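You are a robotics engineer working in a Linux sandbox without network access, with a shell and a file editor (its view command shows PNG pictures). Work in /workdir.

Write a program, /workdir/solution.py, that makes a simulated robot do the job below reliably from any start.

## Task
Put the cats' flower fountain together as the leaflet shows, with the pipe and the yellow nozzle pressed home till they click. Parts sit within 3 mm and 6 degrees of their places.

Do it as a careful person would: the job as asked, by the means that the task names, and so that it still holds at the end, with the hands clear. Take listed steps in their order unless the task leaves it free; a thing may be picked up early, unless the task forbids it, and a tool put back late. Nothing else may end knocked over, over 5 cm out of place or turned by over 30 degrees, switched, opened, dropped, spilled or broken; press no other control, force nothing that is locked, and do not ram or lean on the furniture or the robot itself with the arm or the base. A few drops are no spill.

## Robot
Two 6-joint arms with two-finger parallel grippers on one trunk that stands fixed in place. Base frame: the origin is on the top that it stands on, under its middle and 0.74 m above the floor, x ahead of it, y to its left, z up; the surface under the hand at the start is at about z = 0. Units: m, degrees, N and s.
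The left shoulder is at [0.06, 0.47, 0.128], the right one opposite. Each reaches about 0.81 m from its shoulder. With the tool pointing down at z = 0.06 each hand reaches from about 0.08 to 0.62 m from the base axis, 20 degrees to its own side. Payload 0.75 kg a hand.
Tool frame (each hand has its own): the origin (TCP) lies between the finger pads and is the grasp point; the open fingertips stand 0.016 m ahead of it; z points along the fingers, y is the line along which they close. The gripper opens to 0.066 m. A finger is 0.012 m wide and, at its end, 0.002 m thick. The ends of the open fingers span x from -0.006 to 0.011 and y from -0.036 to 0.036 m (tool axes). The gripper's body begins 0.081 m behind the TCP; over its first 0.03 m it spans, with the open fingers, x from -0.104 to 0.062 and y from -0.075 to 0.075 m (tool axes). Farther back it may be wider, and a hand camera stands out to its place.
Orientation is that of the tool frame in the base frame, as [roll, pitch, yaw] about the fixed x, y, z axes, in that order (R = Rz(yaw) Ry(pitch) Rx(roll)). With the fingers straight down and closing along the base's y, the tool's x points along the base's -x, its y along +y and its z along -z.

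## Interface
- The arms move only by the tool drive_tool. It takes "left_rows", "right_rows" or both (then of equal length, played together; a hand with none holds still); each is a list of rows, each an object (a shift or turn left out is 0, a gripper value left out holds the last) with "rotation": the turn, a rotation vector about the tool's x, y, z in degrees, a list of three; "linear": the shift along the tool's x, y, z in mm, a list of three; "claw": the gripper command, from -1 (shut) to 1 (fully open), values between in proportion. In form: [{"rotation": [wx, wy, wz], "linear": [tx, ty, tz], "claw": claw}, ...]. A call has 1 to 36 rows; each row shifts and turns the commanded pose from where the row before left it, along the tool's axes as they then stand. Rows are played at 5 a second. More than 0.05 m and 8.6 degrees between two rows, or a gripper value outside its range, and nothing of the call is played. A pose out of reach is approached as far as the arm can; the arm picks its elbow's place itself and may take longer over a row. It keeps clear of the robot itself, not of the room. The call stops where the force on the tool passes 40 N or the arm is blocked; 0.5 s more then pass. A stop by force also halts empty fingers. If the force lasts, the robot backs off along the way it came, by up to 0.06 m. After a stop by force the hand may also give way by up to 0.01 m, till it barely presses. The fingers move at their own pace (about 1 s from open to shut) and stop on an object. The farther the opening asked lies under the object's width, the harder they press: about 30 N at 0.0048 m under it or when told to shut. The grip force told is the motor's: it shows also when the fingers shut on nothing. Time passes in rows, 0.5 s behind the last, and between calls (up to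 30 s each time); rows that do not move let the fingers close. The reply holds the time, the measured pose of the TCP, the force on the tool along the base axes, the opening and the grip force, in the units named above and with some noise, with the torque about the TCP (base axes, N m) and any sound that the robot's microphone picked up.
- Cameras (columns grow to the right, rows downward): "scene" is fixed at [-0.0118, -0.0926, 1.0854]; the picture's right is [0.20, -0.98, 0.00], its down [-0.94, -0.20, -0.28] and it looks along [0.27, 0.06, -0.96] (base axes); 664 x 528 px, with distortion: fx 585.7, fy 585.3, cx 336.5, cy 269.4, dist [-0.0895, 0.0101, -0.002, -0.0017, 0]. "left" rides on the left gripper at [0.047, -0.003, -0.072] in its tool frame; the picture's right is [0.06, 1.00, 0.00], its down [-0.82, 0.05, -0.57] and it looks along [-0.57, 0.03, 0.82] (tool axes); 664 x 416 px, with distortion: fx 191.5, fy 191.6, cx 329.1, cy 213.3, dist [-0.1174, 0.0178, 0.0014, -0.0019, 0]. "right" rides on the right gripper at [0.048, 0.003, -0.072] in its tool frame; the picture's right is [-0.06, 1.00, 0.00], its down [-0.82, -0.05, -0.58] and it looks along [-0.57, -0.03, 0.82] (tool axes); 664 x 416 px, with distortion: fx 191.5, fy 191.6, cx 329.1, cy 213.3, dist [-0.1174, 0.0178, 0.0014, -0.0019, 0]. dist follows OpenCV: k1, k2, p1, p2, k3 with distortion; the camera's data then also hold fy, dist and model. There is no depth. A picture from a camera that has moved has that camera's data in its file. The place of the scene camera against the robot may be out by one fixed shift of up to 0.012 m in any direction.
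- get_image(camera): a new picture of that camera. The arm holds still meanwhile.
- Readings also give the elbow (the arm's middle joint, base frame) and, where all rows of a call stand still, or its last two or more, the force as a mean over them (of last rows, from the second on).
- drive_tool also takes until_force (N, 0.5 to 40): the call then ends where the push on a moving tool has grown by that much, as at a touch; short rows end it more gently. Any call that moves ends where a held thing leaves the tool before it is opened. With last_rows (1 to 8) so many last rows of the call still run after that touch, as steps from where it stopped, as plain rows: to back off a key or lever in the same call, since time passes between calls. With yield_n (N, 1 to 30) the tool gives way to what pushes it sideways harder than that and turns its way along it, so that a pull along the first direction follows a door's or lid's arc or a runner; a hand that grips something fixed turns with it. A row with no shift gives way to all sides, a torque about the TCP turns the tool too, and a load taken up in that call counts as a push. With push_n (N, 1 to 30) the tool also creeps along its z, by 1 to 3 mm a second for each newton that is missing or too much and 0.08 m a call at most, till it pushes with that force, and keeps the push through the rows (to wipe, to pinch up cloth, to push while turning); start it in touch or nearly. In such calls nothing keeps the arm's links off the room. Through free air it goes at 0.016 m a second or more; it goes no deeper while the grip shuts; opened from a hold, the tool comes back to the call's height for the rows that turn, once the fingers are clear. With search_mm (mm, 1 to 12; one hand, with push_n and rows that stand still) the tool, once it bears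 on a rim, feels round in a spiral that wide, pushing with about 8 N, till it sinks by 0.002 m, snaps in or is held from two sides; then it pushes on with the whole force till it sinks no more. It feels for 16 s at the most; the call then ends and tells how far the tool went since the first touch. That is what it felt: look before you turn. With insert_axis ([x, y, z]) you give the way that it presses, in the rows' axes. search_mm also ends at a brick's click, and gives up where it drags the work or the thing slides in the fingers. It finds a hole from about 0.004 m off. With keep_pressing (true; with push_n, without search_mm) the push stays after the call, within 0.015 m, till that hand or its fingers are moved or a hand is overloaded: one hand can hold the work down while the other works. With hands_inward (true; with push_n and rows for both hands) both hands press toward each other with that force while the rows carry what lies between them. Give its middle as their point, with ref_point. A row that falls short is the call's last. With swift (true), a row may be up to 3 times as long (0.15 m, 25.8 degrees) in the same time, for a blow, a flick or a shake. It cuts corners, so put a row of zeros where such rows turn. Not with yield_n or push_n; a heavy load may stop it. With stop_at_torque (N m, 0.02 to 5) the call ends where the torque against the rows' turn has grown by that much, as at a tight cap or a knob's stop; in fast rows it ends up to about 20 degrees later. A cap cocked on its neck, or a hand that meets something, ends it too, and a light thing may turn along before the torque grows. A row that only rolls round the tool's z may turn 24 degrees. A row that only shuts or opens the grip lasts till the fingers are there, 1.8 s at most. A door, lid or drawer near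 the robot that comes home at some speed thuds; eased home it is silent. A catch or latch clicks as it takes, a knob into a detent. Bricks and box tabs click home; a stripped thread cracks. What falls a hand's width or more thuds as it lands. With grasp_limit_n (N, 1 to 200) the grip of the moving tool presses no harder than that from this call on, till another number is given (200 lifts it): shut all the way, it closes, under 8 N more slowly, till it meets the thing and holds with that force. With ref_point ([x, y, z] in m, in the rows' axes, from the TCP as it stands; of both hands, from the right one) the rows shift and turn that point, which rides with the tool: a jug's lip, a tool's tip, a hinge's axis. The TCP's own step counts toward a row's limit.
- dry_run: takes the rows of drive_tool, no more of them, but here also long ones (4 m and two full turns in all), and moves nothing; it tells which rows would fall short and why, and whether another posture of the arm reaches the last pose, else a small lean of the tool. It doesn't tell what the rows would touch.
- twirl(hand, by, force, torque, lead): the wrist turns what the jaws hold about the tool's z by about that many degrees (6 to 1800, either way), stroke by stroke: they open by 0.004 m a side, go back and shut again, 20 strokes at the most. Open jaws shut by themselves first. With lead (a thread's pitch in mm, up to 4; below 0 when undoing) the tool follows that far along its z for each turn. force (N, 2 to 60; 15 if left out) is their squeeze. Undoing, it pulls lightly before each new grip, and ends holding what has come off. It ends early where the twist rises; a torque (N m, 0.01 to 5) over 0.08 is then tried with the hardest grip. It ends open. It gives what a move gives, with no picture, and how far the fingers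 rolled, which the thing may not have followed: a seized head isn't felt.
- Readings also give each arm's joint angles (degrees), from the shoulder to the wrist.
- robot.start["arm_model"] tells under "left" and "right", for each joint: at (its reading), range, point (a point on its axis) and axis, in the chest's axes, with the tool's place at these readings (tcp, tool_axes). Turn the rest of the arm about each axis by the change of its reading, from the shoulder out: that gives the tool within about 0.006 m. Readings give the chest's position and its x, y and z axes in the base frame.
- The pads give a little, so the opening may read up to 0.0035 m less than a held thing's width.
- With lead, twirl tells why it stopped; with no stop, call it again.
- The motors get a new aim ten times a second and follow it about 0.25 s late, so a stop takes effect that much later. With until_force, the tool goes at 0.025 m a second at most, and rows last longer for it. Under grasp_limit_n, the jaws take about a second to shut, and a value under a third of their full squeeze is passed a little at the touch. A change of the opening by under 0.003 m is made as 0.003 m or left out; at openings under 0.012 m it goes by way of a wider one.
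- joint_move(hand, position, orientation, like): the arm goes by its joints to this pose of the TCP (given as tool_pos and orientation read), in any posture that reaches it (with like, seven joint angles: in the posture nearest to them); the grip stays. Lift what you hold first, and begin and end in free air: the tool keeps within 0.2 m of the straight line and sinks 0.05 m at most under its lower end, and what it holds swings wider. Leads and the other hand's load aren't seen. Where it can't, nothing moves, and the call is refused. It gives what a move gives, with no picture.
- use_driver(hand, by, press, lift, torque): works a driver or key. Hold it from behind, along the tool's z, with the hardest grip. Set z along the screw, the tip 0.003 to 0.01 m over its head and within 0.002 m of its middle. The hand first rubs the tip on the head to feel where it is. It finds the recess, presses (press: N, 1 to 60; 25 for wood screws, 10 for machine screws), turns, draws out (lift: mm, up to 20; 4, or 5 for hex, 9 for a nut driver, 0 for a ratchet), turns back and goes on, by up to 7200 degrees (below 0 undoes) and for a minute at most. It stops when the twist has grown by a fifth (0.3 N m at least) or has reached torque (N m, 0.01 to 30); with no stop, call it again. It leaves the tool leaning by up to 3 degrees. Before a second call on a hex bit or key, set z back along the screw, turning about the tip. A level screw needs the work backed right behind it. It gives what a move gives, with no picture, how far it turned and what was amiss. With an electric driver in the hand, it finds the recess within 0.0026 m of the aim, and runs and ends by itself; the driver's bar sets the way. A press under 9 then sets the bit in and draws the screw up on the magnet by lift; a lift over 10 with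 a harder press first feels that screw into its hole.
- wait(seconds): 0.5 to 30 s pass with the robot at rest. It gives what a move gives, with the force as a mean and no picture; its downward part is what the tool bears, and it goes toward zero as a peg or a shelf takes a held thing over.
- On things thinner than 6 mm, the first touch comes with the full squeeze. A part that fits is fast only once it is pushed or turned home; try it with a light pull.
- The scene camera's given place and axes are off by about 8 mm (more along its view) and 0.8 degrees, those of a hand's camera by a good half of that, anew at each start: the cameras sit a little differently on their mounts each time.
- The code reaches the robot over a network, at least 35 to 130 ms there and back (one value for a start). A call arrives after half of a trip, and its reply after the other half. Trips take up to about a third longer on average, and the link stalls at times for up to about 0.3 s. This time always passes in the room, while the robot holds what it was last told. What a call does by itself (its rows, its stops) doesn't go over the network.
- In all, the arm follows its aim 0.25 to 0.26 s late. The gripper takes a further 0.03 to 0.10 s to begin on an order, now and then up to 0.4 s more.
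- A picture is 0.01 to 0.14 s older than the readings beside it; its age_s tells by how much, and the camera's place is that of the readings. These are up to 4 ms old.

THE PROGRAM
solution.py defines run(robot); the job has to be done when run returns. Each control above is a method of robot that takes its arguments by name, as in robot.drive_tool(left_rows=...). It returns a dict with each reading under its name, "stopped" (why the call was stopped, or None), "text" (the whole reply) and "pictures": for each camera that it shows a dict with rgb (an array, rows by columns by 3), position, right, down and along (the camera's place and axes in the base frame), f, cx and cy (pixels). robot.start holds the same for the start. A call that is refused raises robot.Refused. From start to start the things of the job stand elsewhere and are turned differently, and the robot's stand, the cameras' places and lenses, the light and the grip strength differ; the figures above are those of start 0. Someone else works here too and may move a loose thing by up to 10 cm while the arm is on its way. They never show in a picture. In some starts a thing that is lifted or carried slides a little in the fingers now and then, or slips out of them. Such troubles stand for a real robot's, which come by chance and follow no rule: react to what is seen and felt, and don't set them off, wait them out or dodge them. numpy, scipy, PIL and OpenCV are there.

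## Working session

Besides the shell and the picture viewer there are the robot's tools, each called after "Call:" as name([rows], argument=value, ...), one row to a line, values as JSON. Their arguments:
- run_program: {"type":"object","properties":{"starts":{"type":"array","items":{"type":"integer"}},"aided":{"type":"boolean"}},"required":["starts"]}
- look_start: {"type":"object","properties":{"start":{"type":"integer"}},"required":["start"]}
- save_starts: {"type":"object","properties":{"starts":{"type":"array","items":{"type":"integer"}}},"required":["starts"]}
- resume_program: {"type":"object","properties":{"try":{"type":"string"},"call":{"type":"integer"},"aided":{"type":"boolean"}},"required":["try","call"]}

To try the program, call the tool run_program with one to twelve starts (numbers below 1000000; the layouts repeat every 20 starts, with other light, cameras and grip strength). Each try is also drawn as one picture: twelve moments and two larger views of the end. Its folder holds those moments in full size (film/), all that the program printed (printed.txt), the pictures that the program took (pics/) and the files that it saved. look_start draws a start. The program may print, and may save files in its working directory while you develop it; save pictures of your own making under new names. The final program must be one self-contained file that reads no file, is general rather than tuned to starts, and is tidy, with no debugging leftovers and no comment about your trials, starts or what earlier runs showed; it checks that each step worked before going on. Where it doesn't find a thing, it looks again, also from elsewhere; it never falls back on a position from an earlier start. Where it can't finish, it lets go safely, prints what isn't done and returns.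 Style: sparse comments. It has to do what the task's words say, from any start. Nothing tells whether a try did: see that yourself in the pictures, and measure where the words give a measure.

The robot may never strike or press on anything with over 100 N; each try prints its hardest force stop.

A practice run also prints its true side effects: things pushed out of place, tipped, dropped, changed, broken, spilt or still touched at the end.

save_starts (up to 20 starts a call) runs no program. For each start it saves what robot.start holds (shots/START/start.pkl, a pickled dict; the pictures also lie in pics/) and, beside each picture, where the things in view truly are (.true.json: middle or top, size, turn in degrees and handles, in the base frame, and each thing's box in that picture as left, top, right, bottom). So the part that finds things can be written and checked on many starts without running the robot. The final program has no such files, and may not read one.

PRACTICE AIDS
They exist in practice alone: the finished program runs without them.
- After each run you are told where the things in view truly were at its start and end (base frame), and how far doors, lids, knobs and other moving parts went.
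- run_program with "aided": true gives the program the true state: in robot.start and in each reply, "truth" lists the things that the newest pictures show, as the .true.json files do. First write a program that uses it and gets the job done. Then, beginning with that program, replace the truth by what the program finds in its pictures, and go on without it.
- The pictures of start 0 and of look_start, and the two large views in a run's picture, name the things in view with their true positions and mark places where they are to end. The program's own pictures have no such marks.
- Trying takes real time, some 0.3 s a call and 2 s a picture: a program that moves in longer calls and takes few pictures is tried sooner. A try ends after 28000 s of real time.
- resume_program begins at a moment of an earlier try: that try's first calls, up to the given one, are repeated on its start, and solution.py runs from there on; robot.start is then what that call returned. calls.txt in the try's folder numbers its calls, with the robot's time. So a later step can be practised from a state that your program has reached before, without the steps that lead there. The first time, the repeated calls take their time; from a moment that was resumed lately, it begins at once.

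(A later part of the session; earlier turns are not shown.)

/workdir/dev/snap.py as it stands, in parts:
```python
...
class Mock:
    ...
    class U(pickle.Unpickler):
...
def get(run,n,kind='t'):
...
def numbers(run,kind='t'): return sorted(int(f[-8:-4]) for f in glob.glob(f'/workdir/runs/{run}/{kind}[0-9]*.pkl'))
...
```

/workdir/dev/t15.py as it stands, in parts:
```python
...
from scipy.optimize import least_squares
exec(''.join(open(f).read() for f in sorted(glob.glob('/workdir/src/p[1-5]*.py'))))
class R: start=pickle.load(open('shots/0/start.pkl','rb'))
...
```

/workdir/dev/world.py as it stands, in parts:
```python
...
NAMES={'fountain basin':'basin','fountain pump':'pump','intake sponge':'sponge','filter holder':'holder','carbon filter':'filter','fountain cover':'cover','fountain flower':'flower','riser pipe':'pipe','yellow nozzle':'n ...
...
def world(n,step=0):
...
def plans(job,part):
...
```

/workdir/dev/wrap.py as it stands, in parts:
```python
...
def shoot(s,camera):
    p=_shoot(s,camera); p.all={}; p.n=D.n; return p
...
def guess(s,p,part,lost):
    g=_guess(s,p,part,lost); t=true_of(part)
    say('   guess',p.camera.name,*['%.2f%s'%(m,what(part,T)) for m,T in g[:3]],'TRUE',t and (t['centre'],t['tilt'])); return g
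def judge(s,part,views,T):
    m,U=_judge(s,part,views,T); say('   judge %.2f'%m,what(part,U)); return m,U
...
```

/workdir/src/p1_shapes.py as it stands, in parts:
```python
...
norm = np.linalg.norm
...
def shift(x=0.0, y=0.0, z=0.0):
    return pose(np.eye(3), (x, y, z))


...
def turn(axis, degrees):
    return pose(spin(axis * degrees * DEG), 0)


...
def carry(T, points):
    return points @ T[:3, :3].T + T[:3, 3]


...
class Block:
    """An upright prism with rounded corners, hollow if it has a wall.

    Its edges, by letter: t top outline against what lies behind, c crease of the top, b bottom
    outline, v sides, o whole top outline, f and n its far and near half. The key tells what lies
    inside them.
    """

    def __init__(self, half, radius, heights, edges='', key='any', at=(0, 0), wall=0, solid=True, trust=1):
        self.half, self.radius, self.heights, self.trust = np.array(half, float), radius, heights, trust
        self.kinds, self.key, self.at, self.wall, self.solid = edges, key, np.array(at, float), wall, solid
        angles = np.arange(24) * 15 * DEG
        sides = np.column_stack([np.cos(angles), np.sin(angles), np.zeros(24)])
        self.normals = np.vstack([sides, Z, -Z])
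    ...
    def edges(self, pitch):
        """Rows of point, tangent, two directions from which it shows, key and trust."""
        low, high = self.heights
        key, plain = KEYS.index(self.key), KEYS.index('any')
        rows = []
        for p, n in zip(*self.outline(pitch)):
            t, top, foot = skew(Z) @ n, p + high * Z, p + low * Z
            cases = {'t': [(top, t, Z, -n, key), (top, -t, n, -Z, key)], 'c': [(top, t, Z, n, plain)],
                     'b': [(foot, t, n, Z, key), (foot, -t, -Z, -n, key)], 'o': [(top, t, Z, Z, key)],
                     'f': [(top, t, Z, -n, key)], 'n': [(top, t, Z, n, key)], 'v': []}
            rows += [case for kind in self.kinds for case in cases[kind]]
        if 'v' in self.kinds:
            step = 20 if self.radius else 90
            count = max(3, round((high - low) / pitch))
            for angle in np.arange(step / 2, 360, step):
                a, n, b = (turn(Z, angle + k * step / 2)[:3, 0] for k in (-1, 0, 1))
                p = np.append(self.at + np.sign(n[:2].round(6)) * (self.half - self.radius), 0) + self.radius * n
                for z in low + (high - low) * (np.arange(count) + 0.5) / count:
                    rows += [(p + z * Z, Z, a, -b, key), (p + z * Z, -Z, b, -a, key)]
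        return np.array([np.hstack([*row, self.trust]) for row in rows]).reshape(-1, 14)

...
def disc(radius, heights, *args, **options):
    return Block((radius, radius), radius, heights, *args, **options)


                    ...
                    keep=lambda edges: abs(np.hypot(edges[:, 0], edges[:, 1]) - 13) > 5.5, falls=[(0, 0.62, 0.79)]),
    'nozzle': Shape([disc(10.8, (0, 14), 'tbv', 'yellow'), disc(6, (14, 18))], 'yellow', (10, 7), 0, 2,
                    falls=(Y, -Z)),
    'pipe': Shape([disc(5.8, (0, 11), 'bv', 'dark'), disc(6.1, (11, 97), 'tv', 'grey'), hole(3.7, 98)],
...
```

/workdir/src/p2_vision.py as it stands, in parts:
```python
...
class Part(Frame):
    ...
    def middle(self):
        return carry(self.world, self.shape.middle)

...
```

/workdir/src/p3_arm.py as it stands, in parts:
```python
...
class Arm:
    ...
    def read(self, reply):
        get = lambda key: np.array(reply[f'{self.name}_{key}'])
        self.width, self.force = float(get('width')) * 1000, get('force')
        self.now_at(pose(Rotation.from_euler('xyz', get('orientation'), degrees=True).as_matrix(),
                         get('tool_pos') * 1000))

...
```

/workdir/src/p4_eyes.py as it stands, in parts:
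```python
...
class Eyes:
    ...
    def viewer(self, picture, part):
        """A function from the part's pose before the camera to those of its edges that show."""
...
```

View /tmp/a.png

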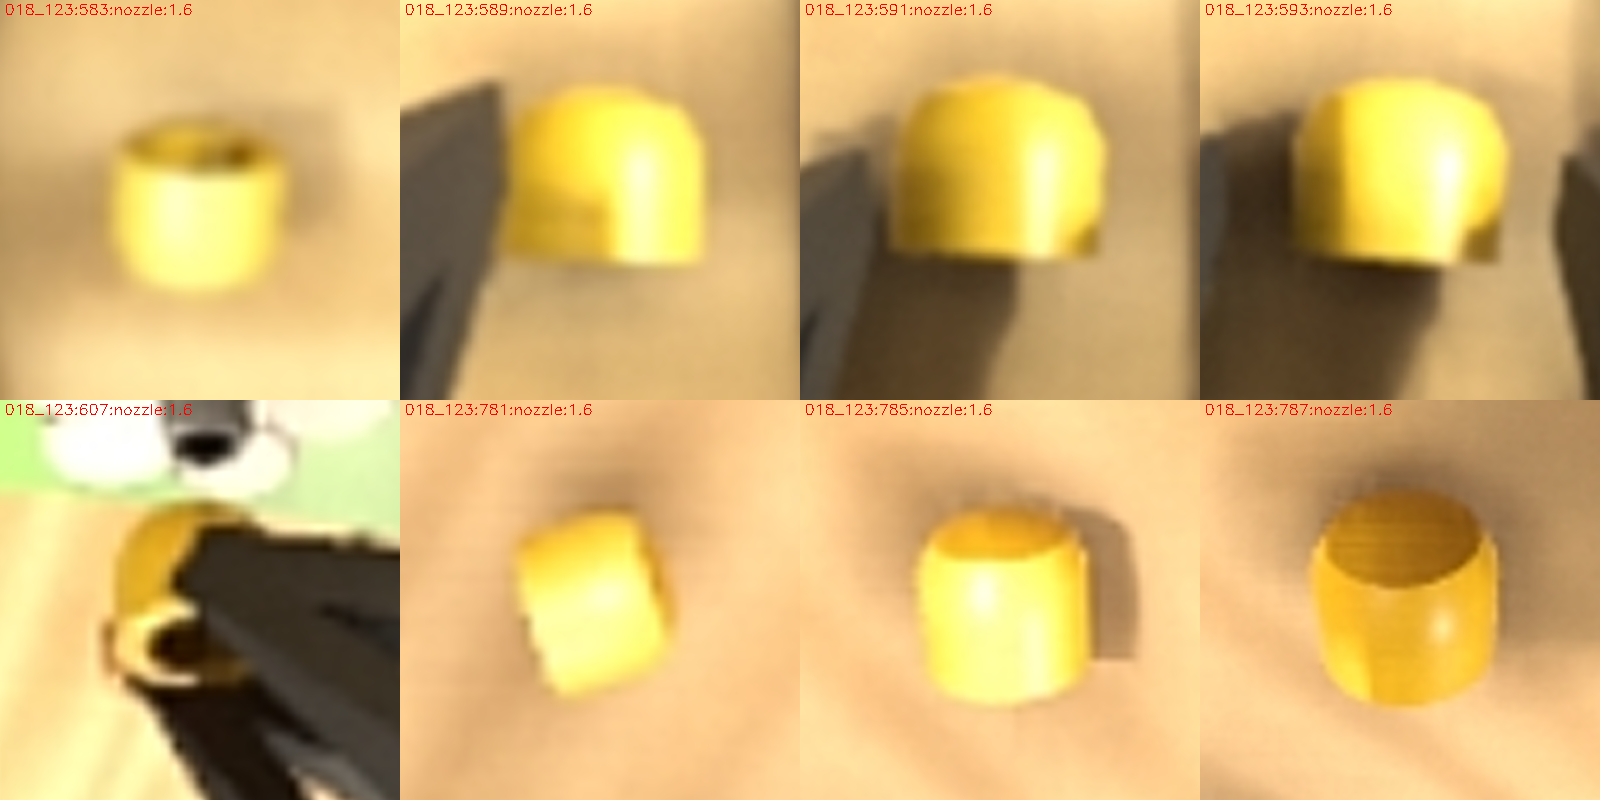

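```bash
cd /workdir; python3 - <<'P'
def sub(p,a,b,c=1):
    p='/workdir/src/'+p; s=open(p).read(); assert s.count(a)>=1,(p,a); open(p,'w').write(s.replace(a,b) if c==0 else s.replace(a,b,c))
sub('p1_shapes.py',"""outline, v sides, o whole top outline, f and n its far and near half. The key tells what lies
    inside them.""","""outline, v sides, o whole top outline, f and n its far and near half, u whole underside. The key
    tells what lies inside them.""")
sub('p1_shapes.py',"'n': [(top, t, Z, n, key)], 'v': []}","'n': [(top, t, Z, n, key)], 'u': [(foot, -t, -Z, -Z, key)], 'v': []}")
sub('p1_shapes.py',"""disc(6, (14, 18))], 'yellow', (10, 7), 0, 2,
                    falls=(Y, -Z)),""","""disc(6, (14, 18)), disc(6.5, (0, 0), 'u', 'dark', solid=False)],
                    'yellow', (10, 7), 0, 2, falls=(Y, -Z, (0, 0.87, -0.5))),""")
P
cd dev; cat > t21.py <<'P'
# re-run confirm offline on saved pictures: t21.py run_start:call_of_scene_picture ...
from snap import *
for spec in sys.argv[1:]:
    run,n,name=spec.split(':'); run=run.replace('_','_start'); n=int(n)
    ns=[k for k in numbers(run,'s') if k>=n][:4]; views=[]; guesses=[]
    for i,k in enumerate(ns):
        e,cam,_=get(run,k,'s'); p=e.shoot(cam); part=[q for q in e.parts if q.name==name and not q.known][0]
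        if i==0: guesses=e.guess(p,part,np.append(part.middle[:2],30)); target=carry(guesses[0][1],part.shape.middle); continue
        if i==1: guesses+=e.guess(p,part,target)
        views.append((p,cam.world,e.viewer(p,part)))
    V=sorted([e.judge(part,views,T) for _,T in guesses if norm((carry(T,part.shape.middle)-target)[:2])<100],key=lambda v:-v[0])
    print(spec,[(t['centre'],t['tilt'],t['yaw']) for t in e.truth if NAMES.get(t['name'])==name])
    seen=[]
    for m,T in V:
        if all(T[2,:3]@U[2,:3]<.9 or T[:3,2]@U[:3,2]<.9 for U in seen) or 1 and all(T[:3,2]@U[:3,2]<.9 for U in seen):
            if all(T[:3,2]@U[:3,2]<.9 for U in seen): print('  %.2f'%m,carry(T,part.shape.middle).round(),'axis',T[:3,2]); seen.append(T)
P
export OMP_NUM_THREADS=1; grep -A3 "== recover nozzle" ../runs/018_*/trace.txt | grep SCENE | cut -c1-50; python3 t21.py 018_123:576:nozzle 018_123:771:nozzle; python3 - <<'P'
from world import *
for step in (8,):
  job=world(3,step); p=job.steps[step]
  for yaw in (0,50):
    p.T=shift(200,0,0)@turn(Z,yaw)@p.shape.rests[2]; print(plans(job,p))
    p.T=job.basin.world@shift(50,yaw,89.5)@p.shape.rests[2]; print(plans(job,p))
P
```

```text
../runs/018_start121/trace.txt-#625 SCENE bas!0.27
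../runs/018_start122/trace.txt-#529 SCENE pip!0.44
../runs/018_start123/trace.txt-#576 SCENE bas!0.57
../runs/018_start123/trace.txt-#771 SCENE bas:0.53
018_123:576:nozzle [([0.318, 0.159, 0.016], 90, -94.0)]
  0.69 [ 326.00  158.00   16.00] axis [-0.98  0.11  0.13]
  0.51 [ 329.00  158.00   17.00] axis [ 0.99 -0.08 -0.09]
  0.49 [ 327.00  158.00   20.00] axis [-0.14 -0.10  0.99]
018_123:771:nozzle [([0.139, -0.096, 0.011], 90, -42.0)]
  0.68 [151.00 -99.00  12.00] axis [-0.66 -0.75  0.09]
  0.59 [153.00 -96.00  11.00] axis [ 0.66  0.64  0.39]
  0.57 [151.00 -97.00  13.00] axis [-0.11  0.01  0.99]
  0.49 [151.00 -98.00  12.00] axis [ 0.12 -0.07 -0.99]
 | r(12,195,-150,3)>150,120 t180 | l(12,75,-150,3)>146,193 t120 | l(12,90,-120,8)>274,153 t120 | l(12,90,-120,8)>274,153 t120
 | r(12,255,150,3)>150,152 t120 | l(12,90,-120,8)>274,153 t120 | l(12,90,-120,8)>274,153 t120 | l(12,90,-120,8)>274,153 t120
 | l(12,240,-165,3)>180,120 t180 | l(12,270,165,3)>173,156 t120 | l(12,90,-120,8)>274,153 t120 | l(12,90,-120,8)>274,153 t120
 | r(12,270,165,3)>154,153 t120 | l(12,90,-120,8)>274,153 t120 | l(12,90,-120,8)>274,153 t120 | l(12,90,-120,8)>274,153 t120
```

```bash
cd /workdir && wc -l src/*.py && cat src/p6_task.py
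```

```text
  302 src/p1_shapes.py
  291 src/p2_vision.py
  255 src/p3_arm.py
  259 src/p4_eyes.py
  182 src/p5_plan.py
  469 src/p6_task.py
 1758 total


# ---------------------------------------------------------------- the job

# A part's place in the basin, and how far above it the part meets what guides it.
SEATS = {
    'pump': ((8, 0, 6), 8),
    'sponge': ((47, 0, 6), 8),
    'pipe': ((0, 0, 36), 11),
    'holder': ((0, 0, 54), 80),
    'filter': ((56.5, 0, 3.9), 5),
    'cover': ((0, 0, 79), 53),
    'flower': ((0, 0, 107), 27),
    'nozzle': ((0, 0, 126), 9),
}
THREADED = ('holder', 'cover', 'flower', 'nozzle')
ASIDE = [(0, 0), (0, 0), (1.3, 0), (-1.3, 0), (0, 1.3), (0, -1.3)]
LOOKOUTS = [np.array([x, y, 10]) for x in (290, 400, 190) for y in (0, 150, -150, 300, -300, 450, -450)]


class Job:
    def __init__(self, robot):
        self.robot, self.belief = robot, Belief()
        self.arms = [Arm(robot, self.belief, name, self.on_reply) for name in ('left', 'right')]
        names = 'basin pump sponge pipe holder filter filter cover flower nozzle tray tray cup'.split()
        self.parts = [Part(self.belief, name) for name in names]
        self.basin, self.pump, _, self.pipe, self.holder, _, _, self.cover = self.parts[:8]
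        self.steps, self.trays, self.cup = self.parts[1:10], self.parts[10:12], self.parts[12]
        self.eyes = Eyes(robot, self.belief, self.arms, self.parts)
        self.planner = Planner(self.arms, self.parts)
        self.done, self.clicks, self.adrift = [], 0, False

    def on_reply(self, reply):
        heard = str(reply.get('heard'))
        self.clicks += heard.count('snap') - heard.count('pop')
        for arm in self.arms:
            arm.read(reply)

    def other(self, arm):
        return self.arms[arm is self.arms[0]]

    # Moving and looking

    def rise(self, arm):
        missing = self.planner.ceiling(arm.load) - arm.lowest(arm.tool.world)
        if missing > 4:
            self.check(arm, arm.slide(shift(z=missing) @ arm.tool.world, 18))

    def go(self, arm, goal):
        if apart(goal, arm.tool.world) > 12:
            self.rise(arm)
            self.check(arm, arm.travel(goal))

    def check(self, arm, reply):
        if reply['stopped']:
            arm.drive([{}] * 5)
        self.check_grip(arm)
        if reply['stopped']:
            raise Trouble(f'the {arm.name} arm was {reply["stopped"]}')

    def rest(self, *arms):
        for arm in arms:
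            self.go(arm, shift(280, 440 * arm.side, 240) @ DOWN)

    def view(self, target, slant, *wanted, side=0):
        """Looks at a place with the nearest free hand that can."""
        for arm in sorted(self.arms, key=lambda arm: -arm.side * target[1]):
            if not arm.load:
                self.rest(self.other(arm))
                tool = self.planner.lookout(arm, target, self.other(arm).balls(), slant, side)
                if tool is not None:
                    self.go(arm, tool)
                    return self.eyes.look(arm.camera, *wanted)
        return self.eyes.look(self.eyes.scene)

    def search(self, parts):
        """Looks for parts from above, then from ever more places, till a hand's camera has seen each."""
        hints = [tray.middle for tray in self.trays if tray.known] + LOOKOUTS
        views = [(target, slant) for slant in (12, 32) for target in hints]
        self.rest(*self.arms)
        picture = self.eyes.look(self.eyes.scene)
        for _ in range(len(views)):
            for part in parts:
                if not part.known:
                    self.eyes.find(picture, part)
            parts = [part for part in parts if not (picture.camera.arm and picture.sure(part))]
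            if not parts:
                return
            found = [part for part in parts if part.known]
            target, slant = (found[0].middle, 12) if found else views.pop(0)
            picture = self.view(target, slant, *found)
            if found and found[0] not in picture.seen:
                found[0].known = False
        raise Trouble('not found: ' + ', '.join(part.name for part in parts))

    def orient(self, part):
        """Settles which way round a part stands whose outline is the same both ways."""
        votes = 0
        for slant in (None, 8, 20, 0, 30):
            picture = self.eyes.look(self.eyes.scene) if slant is None else self.view(part.middle, slant, part)
            votes += self.eyes.turned(picture, part)
            if slant is not None and abs(votes) > 25:
                break
        if votes > 0:
            part.move(turn(Z, 180))

    def survey(self):
        for arm in self.arms:
            self.eyes.calibrate(arm)
        self.search([self.cover, self.holder, self.basin])
        self.rest(*self.arms)
        picture = self.eyes.look(self.eyes.scene)
        for tray, part in zip(self.trays, (self.cover, self.holder)):
            self.eyes.find_tray(picture, tray, part)
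        self.orient(self.basin)
        self.search(sorted((part for part in self.steps if not part.known), key=lambda part: -part.shape.size))
        self.cup.parent, self.cup.known = self.pipe, True
        self.cup.attach(None)
        self.orient(self.pump)

    def recover(self, part):
        """Finds a part that has fallen or was moved, however it lies."""
        lost = np.append(part.middle[:2], 30)
        self.rest(*self.arms)
        for target in [None, lost] + sorted(LOOKOUTS, key=lambda target: norm(target - lost)):
            picture = self.eyes.look(self.eyes.scene) if target is None else self.view(target, 10)
            guesses = self.eyes.guess(picture, part, lost)
            if guesses and guesses[0][0] > 0.5 and self.confirm(part, guesses):
                return
        raise Trouble(f'the {part.name} is nowhere to be seen')

    def confirm(self, part, guesses):
        """Looks at the best guess from three sides, and adopts the pose that suits all views."""
        middle, views = part.shape.middle, []
        target = carry(guesses[0][1], middle)
        for slant, side in ((5, 0), (28, -40), (28, 40)):
            picture = self.view(target, slant, side=side)
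            guesses = guesses if views else guesses + self.eyes.guess(picture, part, target)
            views.append((picture, picture.camera.world, self.eyes.viewer(picture, part)))
        verdicts = [self.eyes.judge(part, views, T) for _, T in guesses if norm((carry(T, middle) - target)[:2]) < 100]
        upright = 0.04 if part.dropped else 0.12
        merit, T = max(verdicts, key=lambda verdict: verdict[0] + upright * (tilt_of(verdict[1]) < 10))
        part.known = merit > 0.5
        if part.known:
            part.reset(None, T, spread(2.5, 2.5, 3, 3))
            self.eyes.look(picture.camera, part)
            part.flatten()
        return part.known

    def find_fountain(self):
        """Finds the basin again, with all that is in it."""
        top = self.cover if self.cover in self.done else self.basin
        self.rest(*self.arms)
        for slant in (12, 25, 5, 35):
            self.basin.loosen(spread(40, 0, 0, 12))
            self.eyes.look(self.eyes.scene, top)
            if self.view(self.basin.middle, slant, top).sure(top):
                self.adrift = False
                return
        raise Trouble('the basin is nowhere to be seen')

    # Taking

    def fetch(self, part):
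        """Takes a part and lifts it."""
        arm, grasp, *_ = self.planner.plan(part, self.seat(part))
        self.rest(self.other(arm))
        self.go(arm, self.planner.above(part, part.world, grasp.T))
        arm.grip(grasp.opening)
        try:
            self.approach(arm, part, grasp)
            arm.grip(0, grasp.squeeze)
            if not 0.55 * grasp.width < arm.width < grasp.width + 5:
                arm.grip(grasp.opening)
                raise Trouble(f'the grip on the {part.name} failed')
        except Trouble:
            if part.known:
                part.shunned.append((arm, grasp.T))
            self.rise(arm)
            self.lose(part)
            raise
        self.hold(arm, part, grasp)
        arm.slide(shift(z=25) @ arm.tool.world, 5)
        self.inspect(arm, [arm.camera])
        self.rise(arm)

    def approach(self, arm, part, grasp):
        """Brings the open fingers down round a part, looking on the way."""
        seen, lift = False, (arm.tool.world - part.world @ grasp.T)[2, 3]
        for k, height in enumerate((min(45, lift), 12, 0)):
            picture = self.eyes.look(arm.camera, part)
            seen |= part in picture.seen
            if part in picture.missed or k and not seen:
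                part.known = False
                raise Trouble(f'the {part.name} is not where it was')
            reply = arm.slide(shift(z=height) @ part.world @ grasp.T, 12 if height else 5)
            if reply['stopped'] or arm.force[2] > 15:
                raise Trouble(f'the hand is blocked over the {part.name}')
        self.eyes.look(arm.camera, part)
        arm.settle(part.world @ grasp.T, 1.2, grasp.pad)
        if grasp.depth < 8:
            arm.slide(shift(z=-2) @ part.world @ grasp.T, 1, touching=True)
        self.eyes.look(arm.camera, part)

    def hold(self, arm, part, grasp):
        """Closing has centred the part between the fingers and set it square to them."""
        arm.load, arm.held_width = part, arm.width
        part.state, part.grasp, part.origin = 'held', grasp, part.world
        if part.name == 'sponge' and not grasp.yaw % 180:
            part.shape = SHAPES['squeezed sponge']
        part.attach(arm.tool)
        part.loosen(spread(0.7, 0.5, 1.5, 1.5))
        closing, pad = grasp.T[:3, 1], carry(grasp.T, grasp.pad)
        ways = [np.append(closing, np.cross(pad, closing)) / 0.2, np.append((0, 0, 0), np.cross(Z, closing)) / (0.5 * DEG)]
        if len(GRIPS[part.name][1]) < len(ROUND):
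            ways.append(np.append((0, 0, 0), Z) / (0.7 * DEG))
        self.belief.constrain(part, arm.tool, inv(grasp.T), np.transpose(ways) @ ways)

    def lose(self, part):
        part.attach(None)
        part.state, part.known, part.shape = 'loose', False, SHAPES[part.name]

    def check_grip(self, arm):
        if arm.load and arm.width < 0.6 * arm.held_width:
            part, arm.load = arm.load, None
            part.dropped = True
            self.lose(part)
            raise Trouble(f'the {part.name} has slipped out of the fingers')

    def inspect(self, arm, cameras, *wanted):
        """Looks how the load lies in the fingers."""
        self.check_grip(arm)
        arm.load.loosen(spread(0.2, 0.2, 0.3, 0.25))
        pictures = []
        for camera in cameras:
            clear = any(picture.sure(arm.load, 0.68) for picture in pictures)
            pictures.append(self.eyes.look(camera, *wanted, *([] if clear else [arm.load])))
        return pictures

    # Putting

    def seat(self, part):
        place = SEATS[part.name][0]
        if part.name == 'filter':
            return self.holder.world @ turn(Z, 180 * (self.steps.index(part) % 2)) @ shift(*place)
        return self.basin.world @ shift(*place)

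    def depth(self, part):
        return part.world[2, 3] - self.seat(part)[2, 3]

    def goal(self, part, height):
        """The tool's pose that holds the part this far above its seat."""
        T = shift(z=height) @ level(self.seat(part)) @ turn(Z, part.turned)
        if part.name in THREADED:
            axis = carry(self.pipe.world, Z * (T[2, 3] - self.pipe.world[2, 3]).clip(0, 98))
            guided = np.interp(SEATS[part.name][1] - height, (12, 30), (1, 0.3))
            T[:2, 3] += guided * (axis - T[:3, 3])[:2]
        elif part is self.pipe:
            T[:2, 3] = carry(self.pump.world, np.array([-8, 0, 41]))[:2]
        return shift(*part.aside) @ T @ inv(part.T)

    def post(self, arm, part, high):
        """Sets the other hand where its camera sees the part go in."""
        helper, low = self.other(arm), self.goal(part, 0)
        poses, hull = [high, low] + arm.route(arm.tool.world, high), part.shape.hull
        balls = [arm.balls(T, arm.angles(T)[0]) for T in poses] + [(carry(T @ part.T, hull), np.full(len(hull), 5)) for T in poses]
        target = (self.goal(part, SEATS[part.name][1]) @ part.T)[:3, 3]
        tool = self.planner.lookout(helper, target, [np.concatenate(some) for some in zip(*balls)], 55)
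        if tool is None:
            self.rest(helper)
            return []
        self.go(helper, tool)
        self.eyes.look(helper.camera, self.basin)
        return [helper.camera]

    def watch(self, arm, cameras, strict=False):
        family = [self.basin] + self.done
        pictures = self.inspect(arm, cameras, *family)
        if strict and not any(picture.sure(part) for picture in pictures for part in family):
            pictures.append(self.eyes.look(self.eyes.scene, *family))
        seen = [part for picture in pictures for part in family if part in picture.seen]
        missed = [part for picture in pictures for part in family if part in picture.missed]
        if not seen and (strict or missed) or strict and len(missed) > len(seen):
            self.adrift = True
            raise Trouble('the basin is not where it was')

    def put(self, part, arm):
        mouth, cameras = SEATS[part.name][1], [arm.camera]
        part.aside = (0, 0)
        high = self.planner.above(part, self.goal(part, 0) @ part.T, inv(part.T))
        if part.name in THREADED or part is self.pipe:
            self.rise(arm)
            cameras += self.post(arm, part, high)
        else:
            self.rest(self.other(arm))
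        self.go(arm, high)
        self.watch(arm, cameras, True)
        for height in (mouth + 16, mouth + 6):
            arm.slide(self.goal(part, height), 8)
            self.watch(arm, cameras)
        for attempt, part.aside in enumerate(ASIDE):
            self.align(part, arm, mouth + 3.5)
            if self.insert(part, arm, cameras, attempt):
                return self.release(arm, self.basin)
            arm.slide(shift(z=max(2, mouth + 6 - self.depth(part))) @ arm.tool.world, 3, touching=True)
            arm.load.loosen(spread(0.5, 0.7, 1.5, 1))
            self.watch(arm, cameras)
        part.shunned.append((arm, inv(part.T)))
        raise Trouble(f'the {part.name} does not go in')

    def align(self, part, arm, height):
        """Brings the part over its place in like strokes, in which the joints' friction repeats."""
        goal = self.goal(part, height)
        for k in range(5):
            arm.stroke(goal, 1 / (k + 1.5))
            miss = (arm.tool.world @ part.T - goal @ part.T)[:3, 3]
            if norm(miss * (1, 1, 0.15)) < 0.6 + 0.15 * k:
                return

    def lower(self, part, arm, end):
        """Lowers a part step by step; False if it bears on something first."""
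        height = self.depth(part)
        while height > end:
            height = max(end, height - (6 if 9 < height < SEATS[part.name][1] - 5 else 3))
            arm.slide(self.goal(part, height), 1.5, touching=True)
            self.check_grip(arm)
            if self.depth(part) - height > (3 if arm.force[2] > 7 else 6.5):
                return False
        return True

    def insert(self, part, arm, cameras, attempt):
        if part.name in ('holder', 'cover'):
            if not self.lower(part, arm, 37 if part is self.holder else 13):
                return False
            self.watch(arm, cameras)
        self.lower(part, arm, -5)
        if self.depth(part) > 3.5 and attempt % 3 == 1 and part.name in ('pump', 'pipe', 'filter'):
            arm.feel()
        firm = part.name in CLICKING and part.grasp.sound
        if firm and not self.clicked(part) and self.depth(part) < CLICKING[part.name]:
            arm.press(self.goal(part, 0), lambda: self.clicked(part))
            part.loosen(spread(0.5, 1.5, 1.5, 1))
        self.inspect(arm, cameras)
        if firm and not (part is self.pipe and attempt):
            return self.clicked(part)
        return self.clicked(part) or self.depth(part) < CLICKING.get(part.name, 2.8)

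    def clicked(self, part):
        return part.name in CLICKING and self.clicks > (part is not self.pipe)

    def release(self, arm, parent):
        part, opening = arm.load, arm.load.grasp.opening
        arm.relax()
        arm.load = None
        part.attach(parent)
        part.loosen(spread(0.7, 1, 1, 1.5))
        part.state, part.shape = 'put', SHAPES[part.name]
        for _ in range(3):
            arm.grip(opening)
            if arm.width > opening - 4:
                break
            arm.grip(part.grasp.width + 1)
            arm.slide(shift(z=4) @ arm.tool.world, 2)
        arm.slide(shift(z=30) @ arm.tool.world, 6)
        part.loosen(spread(0.5, 0.7, 0.7, 1))
        pictures = [self.eyes.look(arm.camera, part)]
        self.rise(arm)
        return pictures + [self.eyes.look(arm.camera, part)]

    def set_down(self, part, arm, place):
        self.rest(self.other(arm))
        self.go(arm, self.planner.above(part, place, inv(part.T)))
        self.inspect(arm, [arm.camera])
        arm.slide(shift(z=8) @ place @ inv(part.T), 12)
        arm.slide(shift(z=-2) @ place @ inv(part.T), 2, touching=True)
        self.check_grip(arm)
        self.release(arm, None)
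        part.flatten()
        part.state = 'loose'

    # Checking

    def astray(self, part):
        T, period = inv(self.seat(part)) @ part.world, part.shape.period
        return (norm(T[:2, 3]) > 3.5 or not -4.5 < T[2, 3] < 2.2 or tilt_of(T) > (2.2 if part.shape.size > 60 else 4.5)
                or bool(period) and abs(wrap(yaw_of(T), period)) > 4.5)

    def shown_seated(self, part, pictures):
        """Whether the pictures show the part in its place; in doubt, more are taken."""
        for slant in (25, 45):
            if any(picture.sure(part) for picture in pictures) and not self.astray(part):
                break
            pictures = pictures + [self.view(part.middle, slant, part)]
        if not any(part in picture.seen for picture in pictures):
            self.lose(part)
        return part.known and not self.astray(part)

    def seated(self, part, pictures):
        """Whether the part is home, by its click if it has one; if so, that is added to the belief."""
        if not (self.clicked(part) if part.name in CLICKING else self.shown_seated(part, pictures)):
            return False
        T = shift(*(inv(self.basin.world) @ self.seat(part))[:3, 3]) @ turn(Z, yaw_of(part.T))
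        sigma = spread(1.3, 0.4, 1 if part.name in CLICKING else 0.4, 1e3)
        if not part.known or self.astray(part):
            part.reset(self.basin, T, spread(1.3, 1, 1.5, 1))
        self.belief.constrain(part, self.basin, T, np.diag(sigma ** -2))
        part.state, part.known = 'seated', True
        return True

    def advance(self, part):
        """Takes the part one step nearer to its place; True once it sits there."""
        for arm in self.arms:
            self.check_grip(arm)
        if self.clicked(part):
            for arm in self.arms:
                if arm.load:
                    self.release(arm, self.basin)
            return self.seated(part, [])
        if self.adrift:
            self.find_fountain()
        if not part.known:
            self.recover(part)
        if part.state != 'held':
            self.fetch(part)
        seat = self.seat(part)
        arm, _, place, home = self.planner.plan(part, seat)
        if not home:
            self.set_down(part, arm, place)
            return False
        part.turned = yaw_of(place) - yaw_of(seat)
        if self.seated(part, self.put(part, arm)):
            return True
        part.shunned.append((arm, part.grasp.T))
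        return False

    def install(self, part):
        for _ in range(12):
            try:
                if self.advance(part):
                    return self.done.append(part)
            except Trouble as trouble:
                print(f'Trouble with the {part.name}: {trouble}.')
        raise Trouble(f'the {part.name} would not go into its place')

    def work(self):
        self.survey()
        for part in self.steps:
            self.install(part)

    def withdraw(self):
        """Puts back what a hand still holds, and takes both hands away."""
        for arm in self.arms:
            with contextlib.suppress(Trouble):
                if arm.load:
                    self.set_down(arm.load, arm, arm.load.origin)
        for arm in self.arms:
            with contextlib.suppress(Trouble):
                self.rest(arm)


def run(robot):
    job = Job(robot)
    try:
        job.work()
    except (Trouble, robot.Refused, np.linalg.LinAlgError) as trouble:
        print(f'Stopped: {trouble}. Not in place:', ', '.join(part.name for part in job.steps if part not in job.done))
    else:
        print('The fountain is put together.')
    job.withdraw()
```

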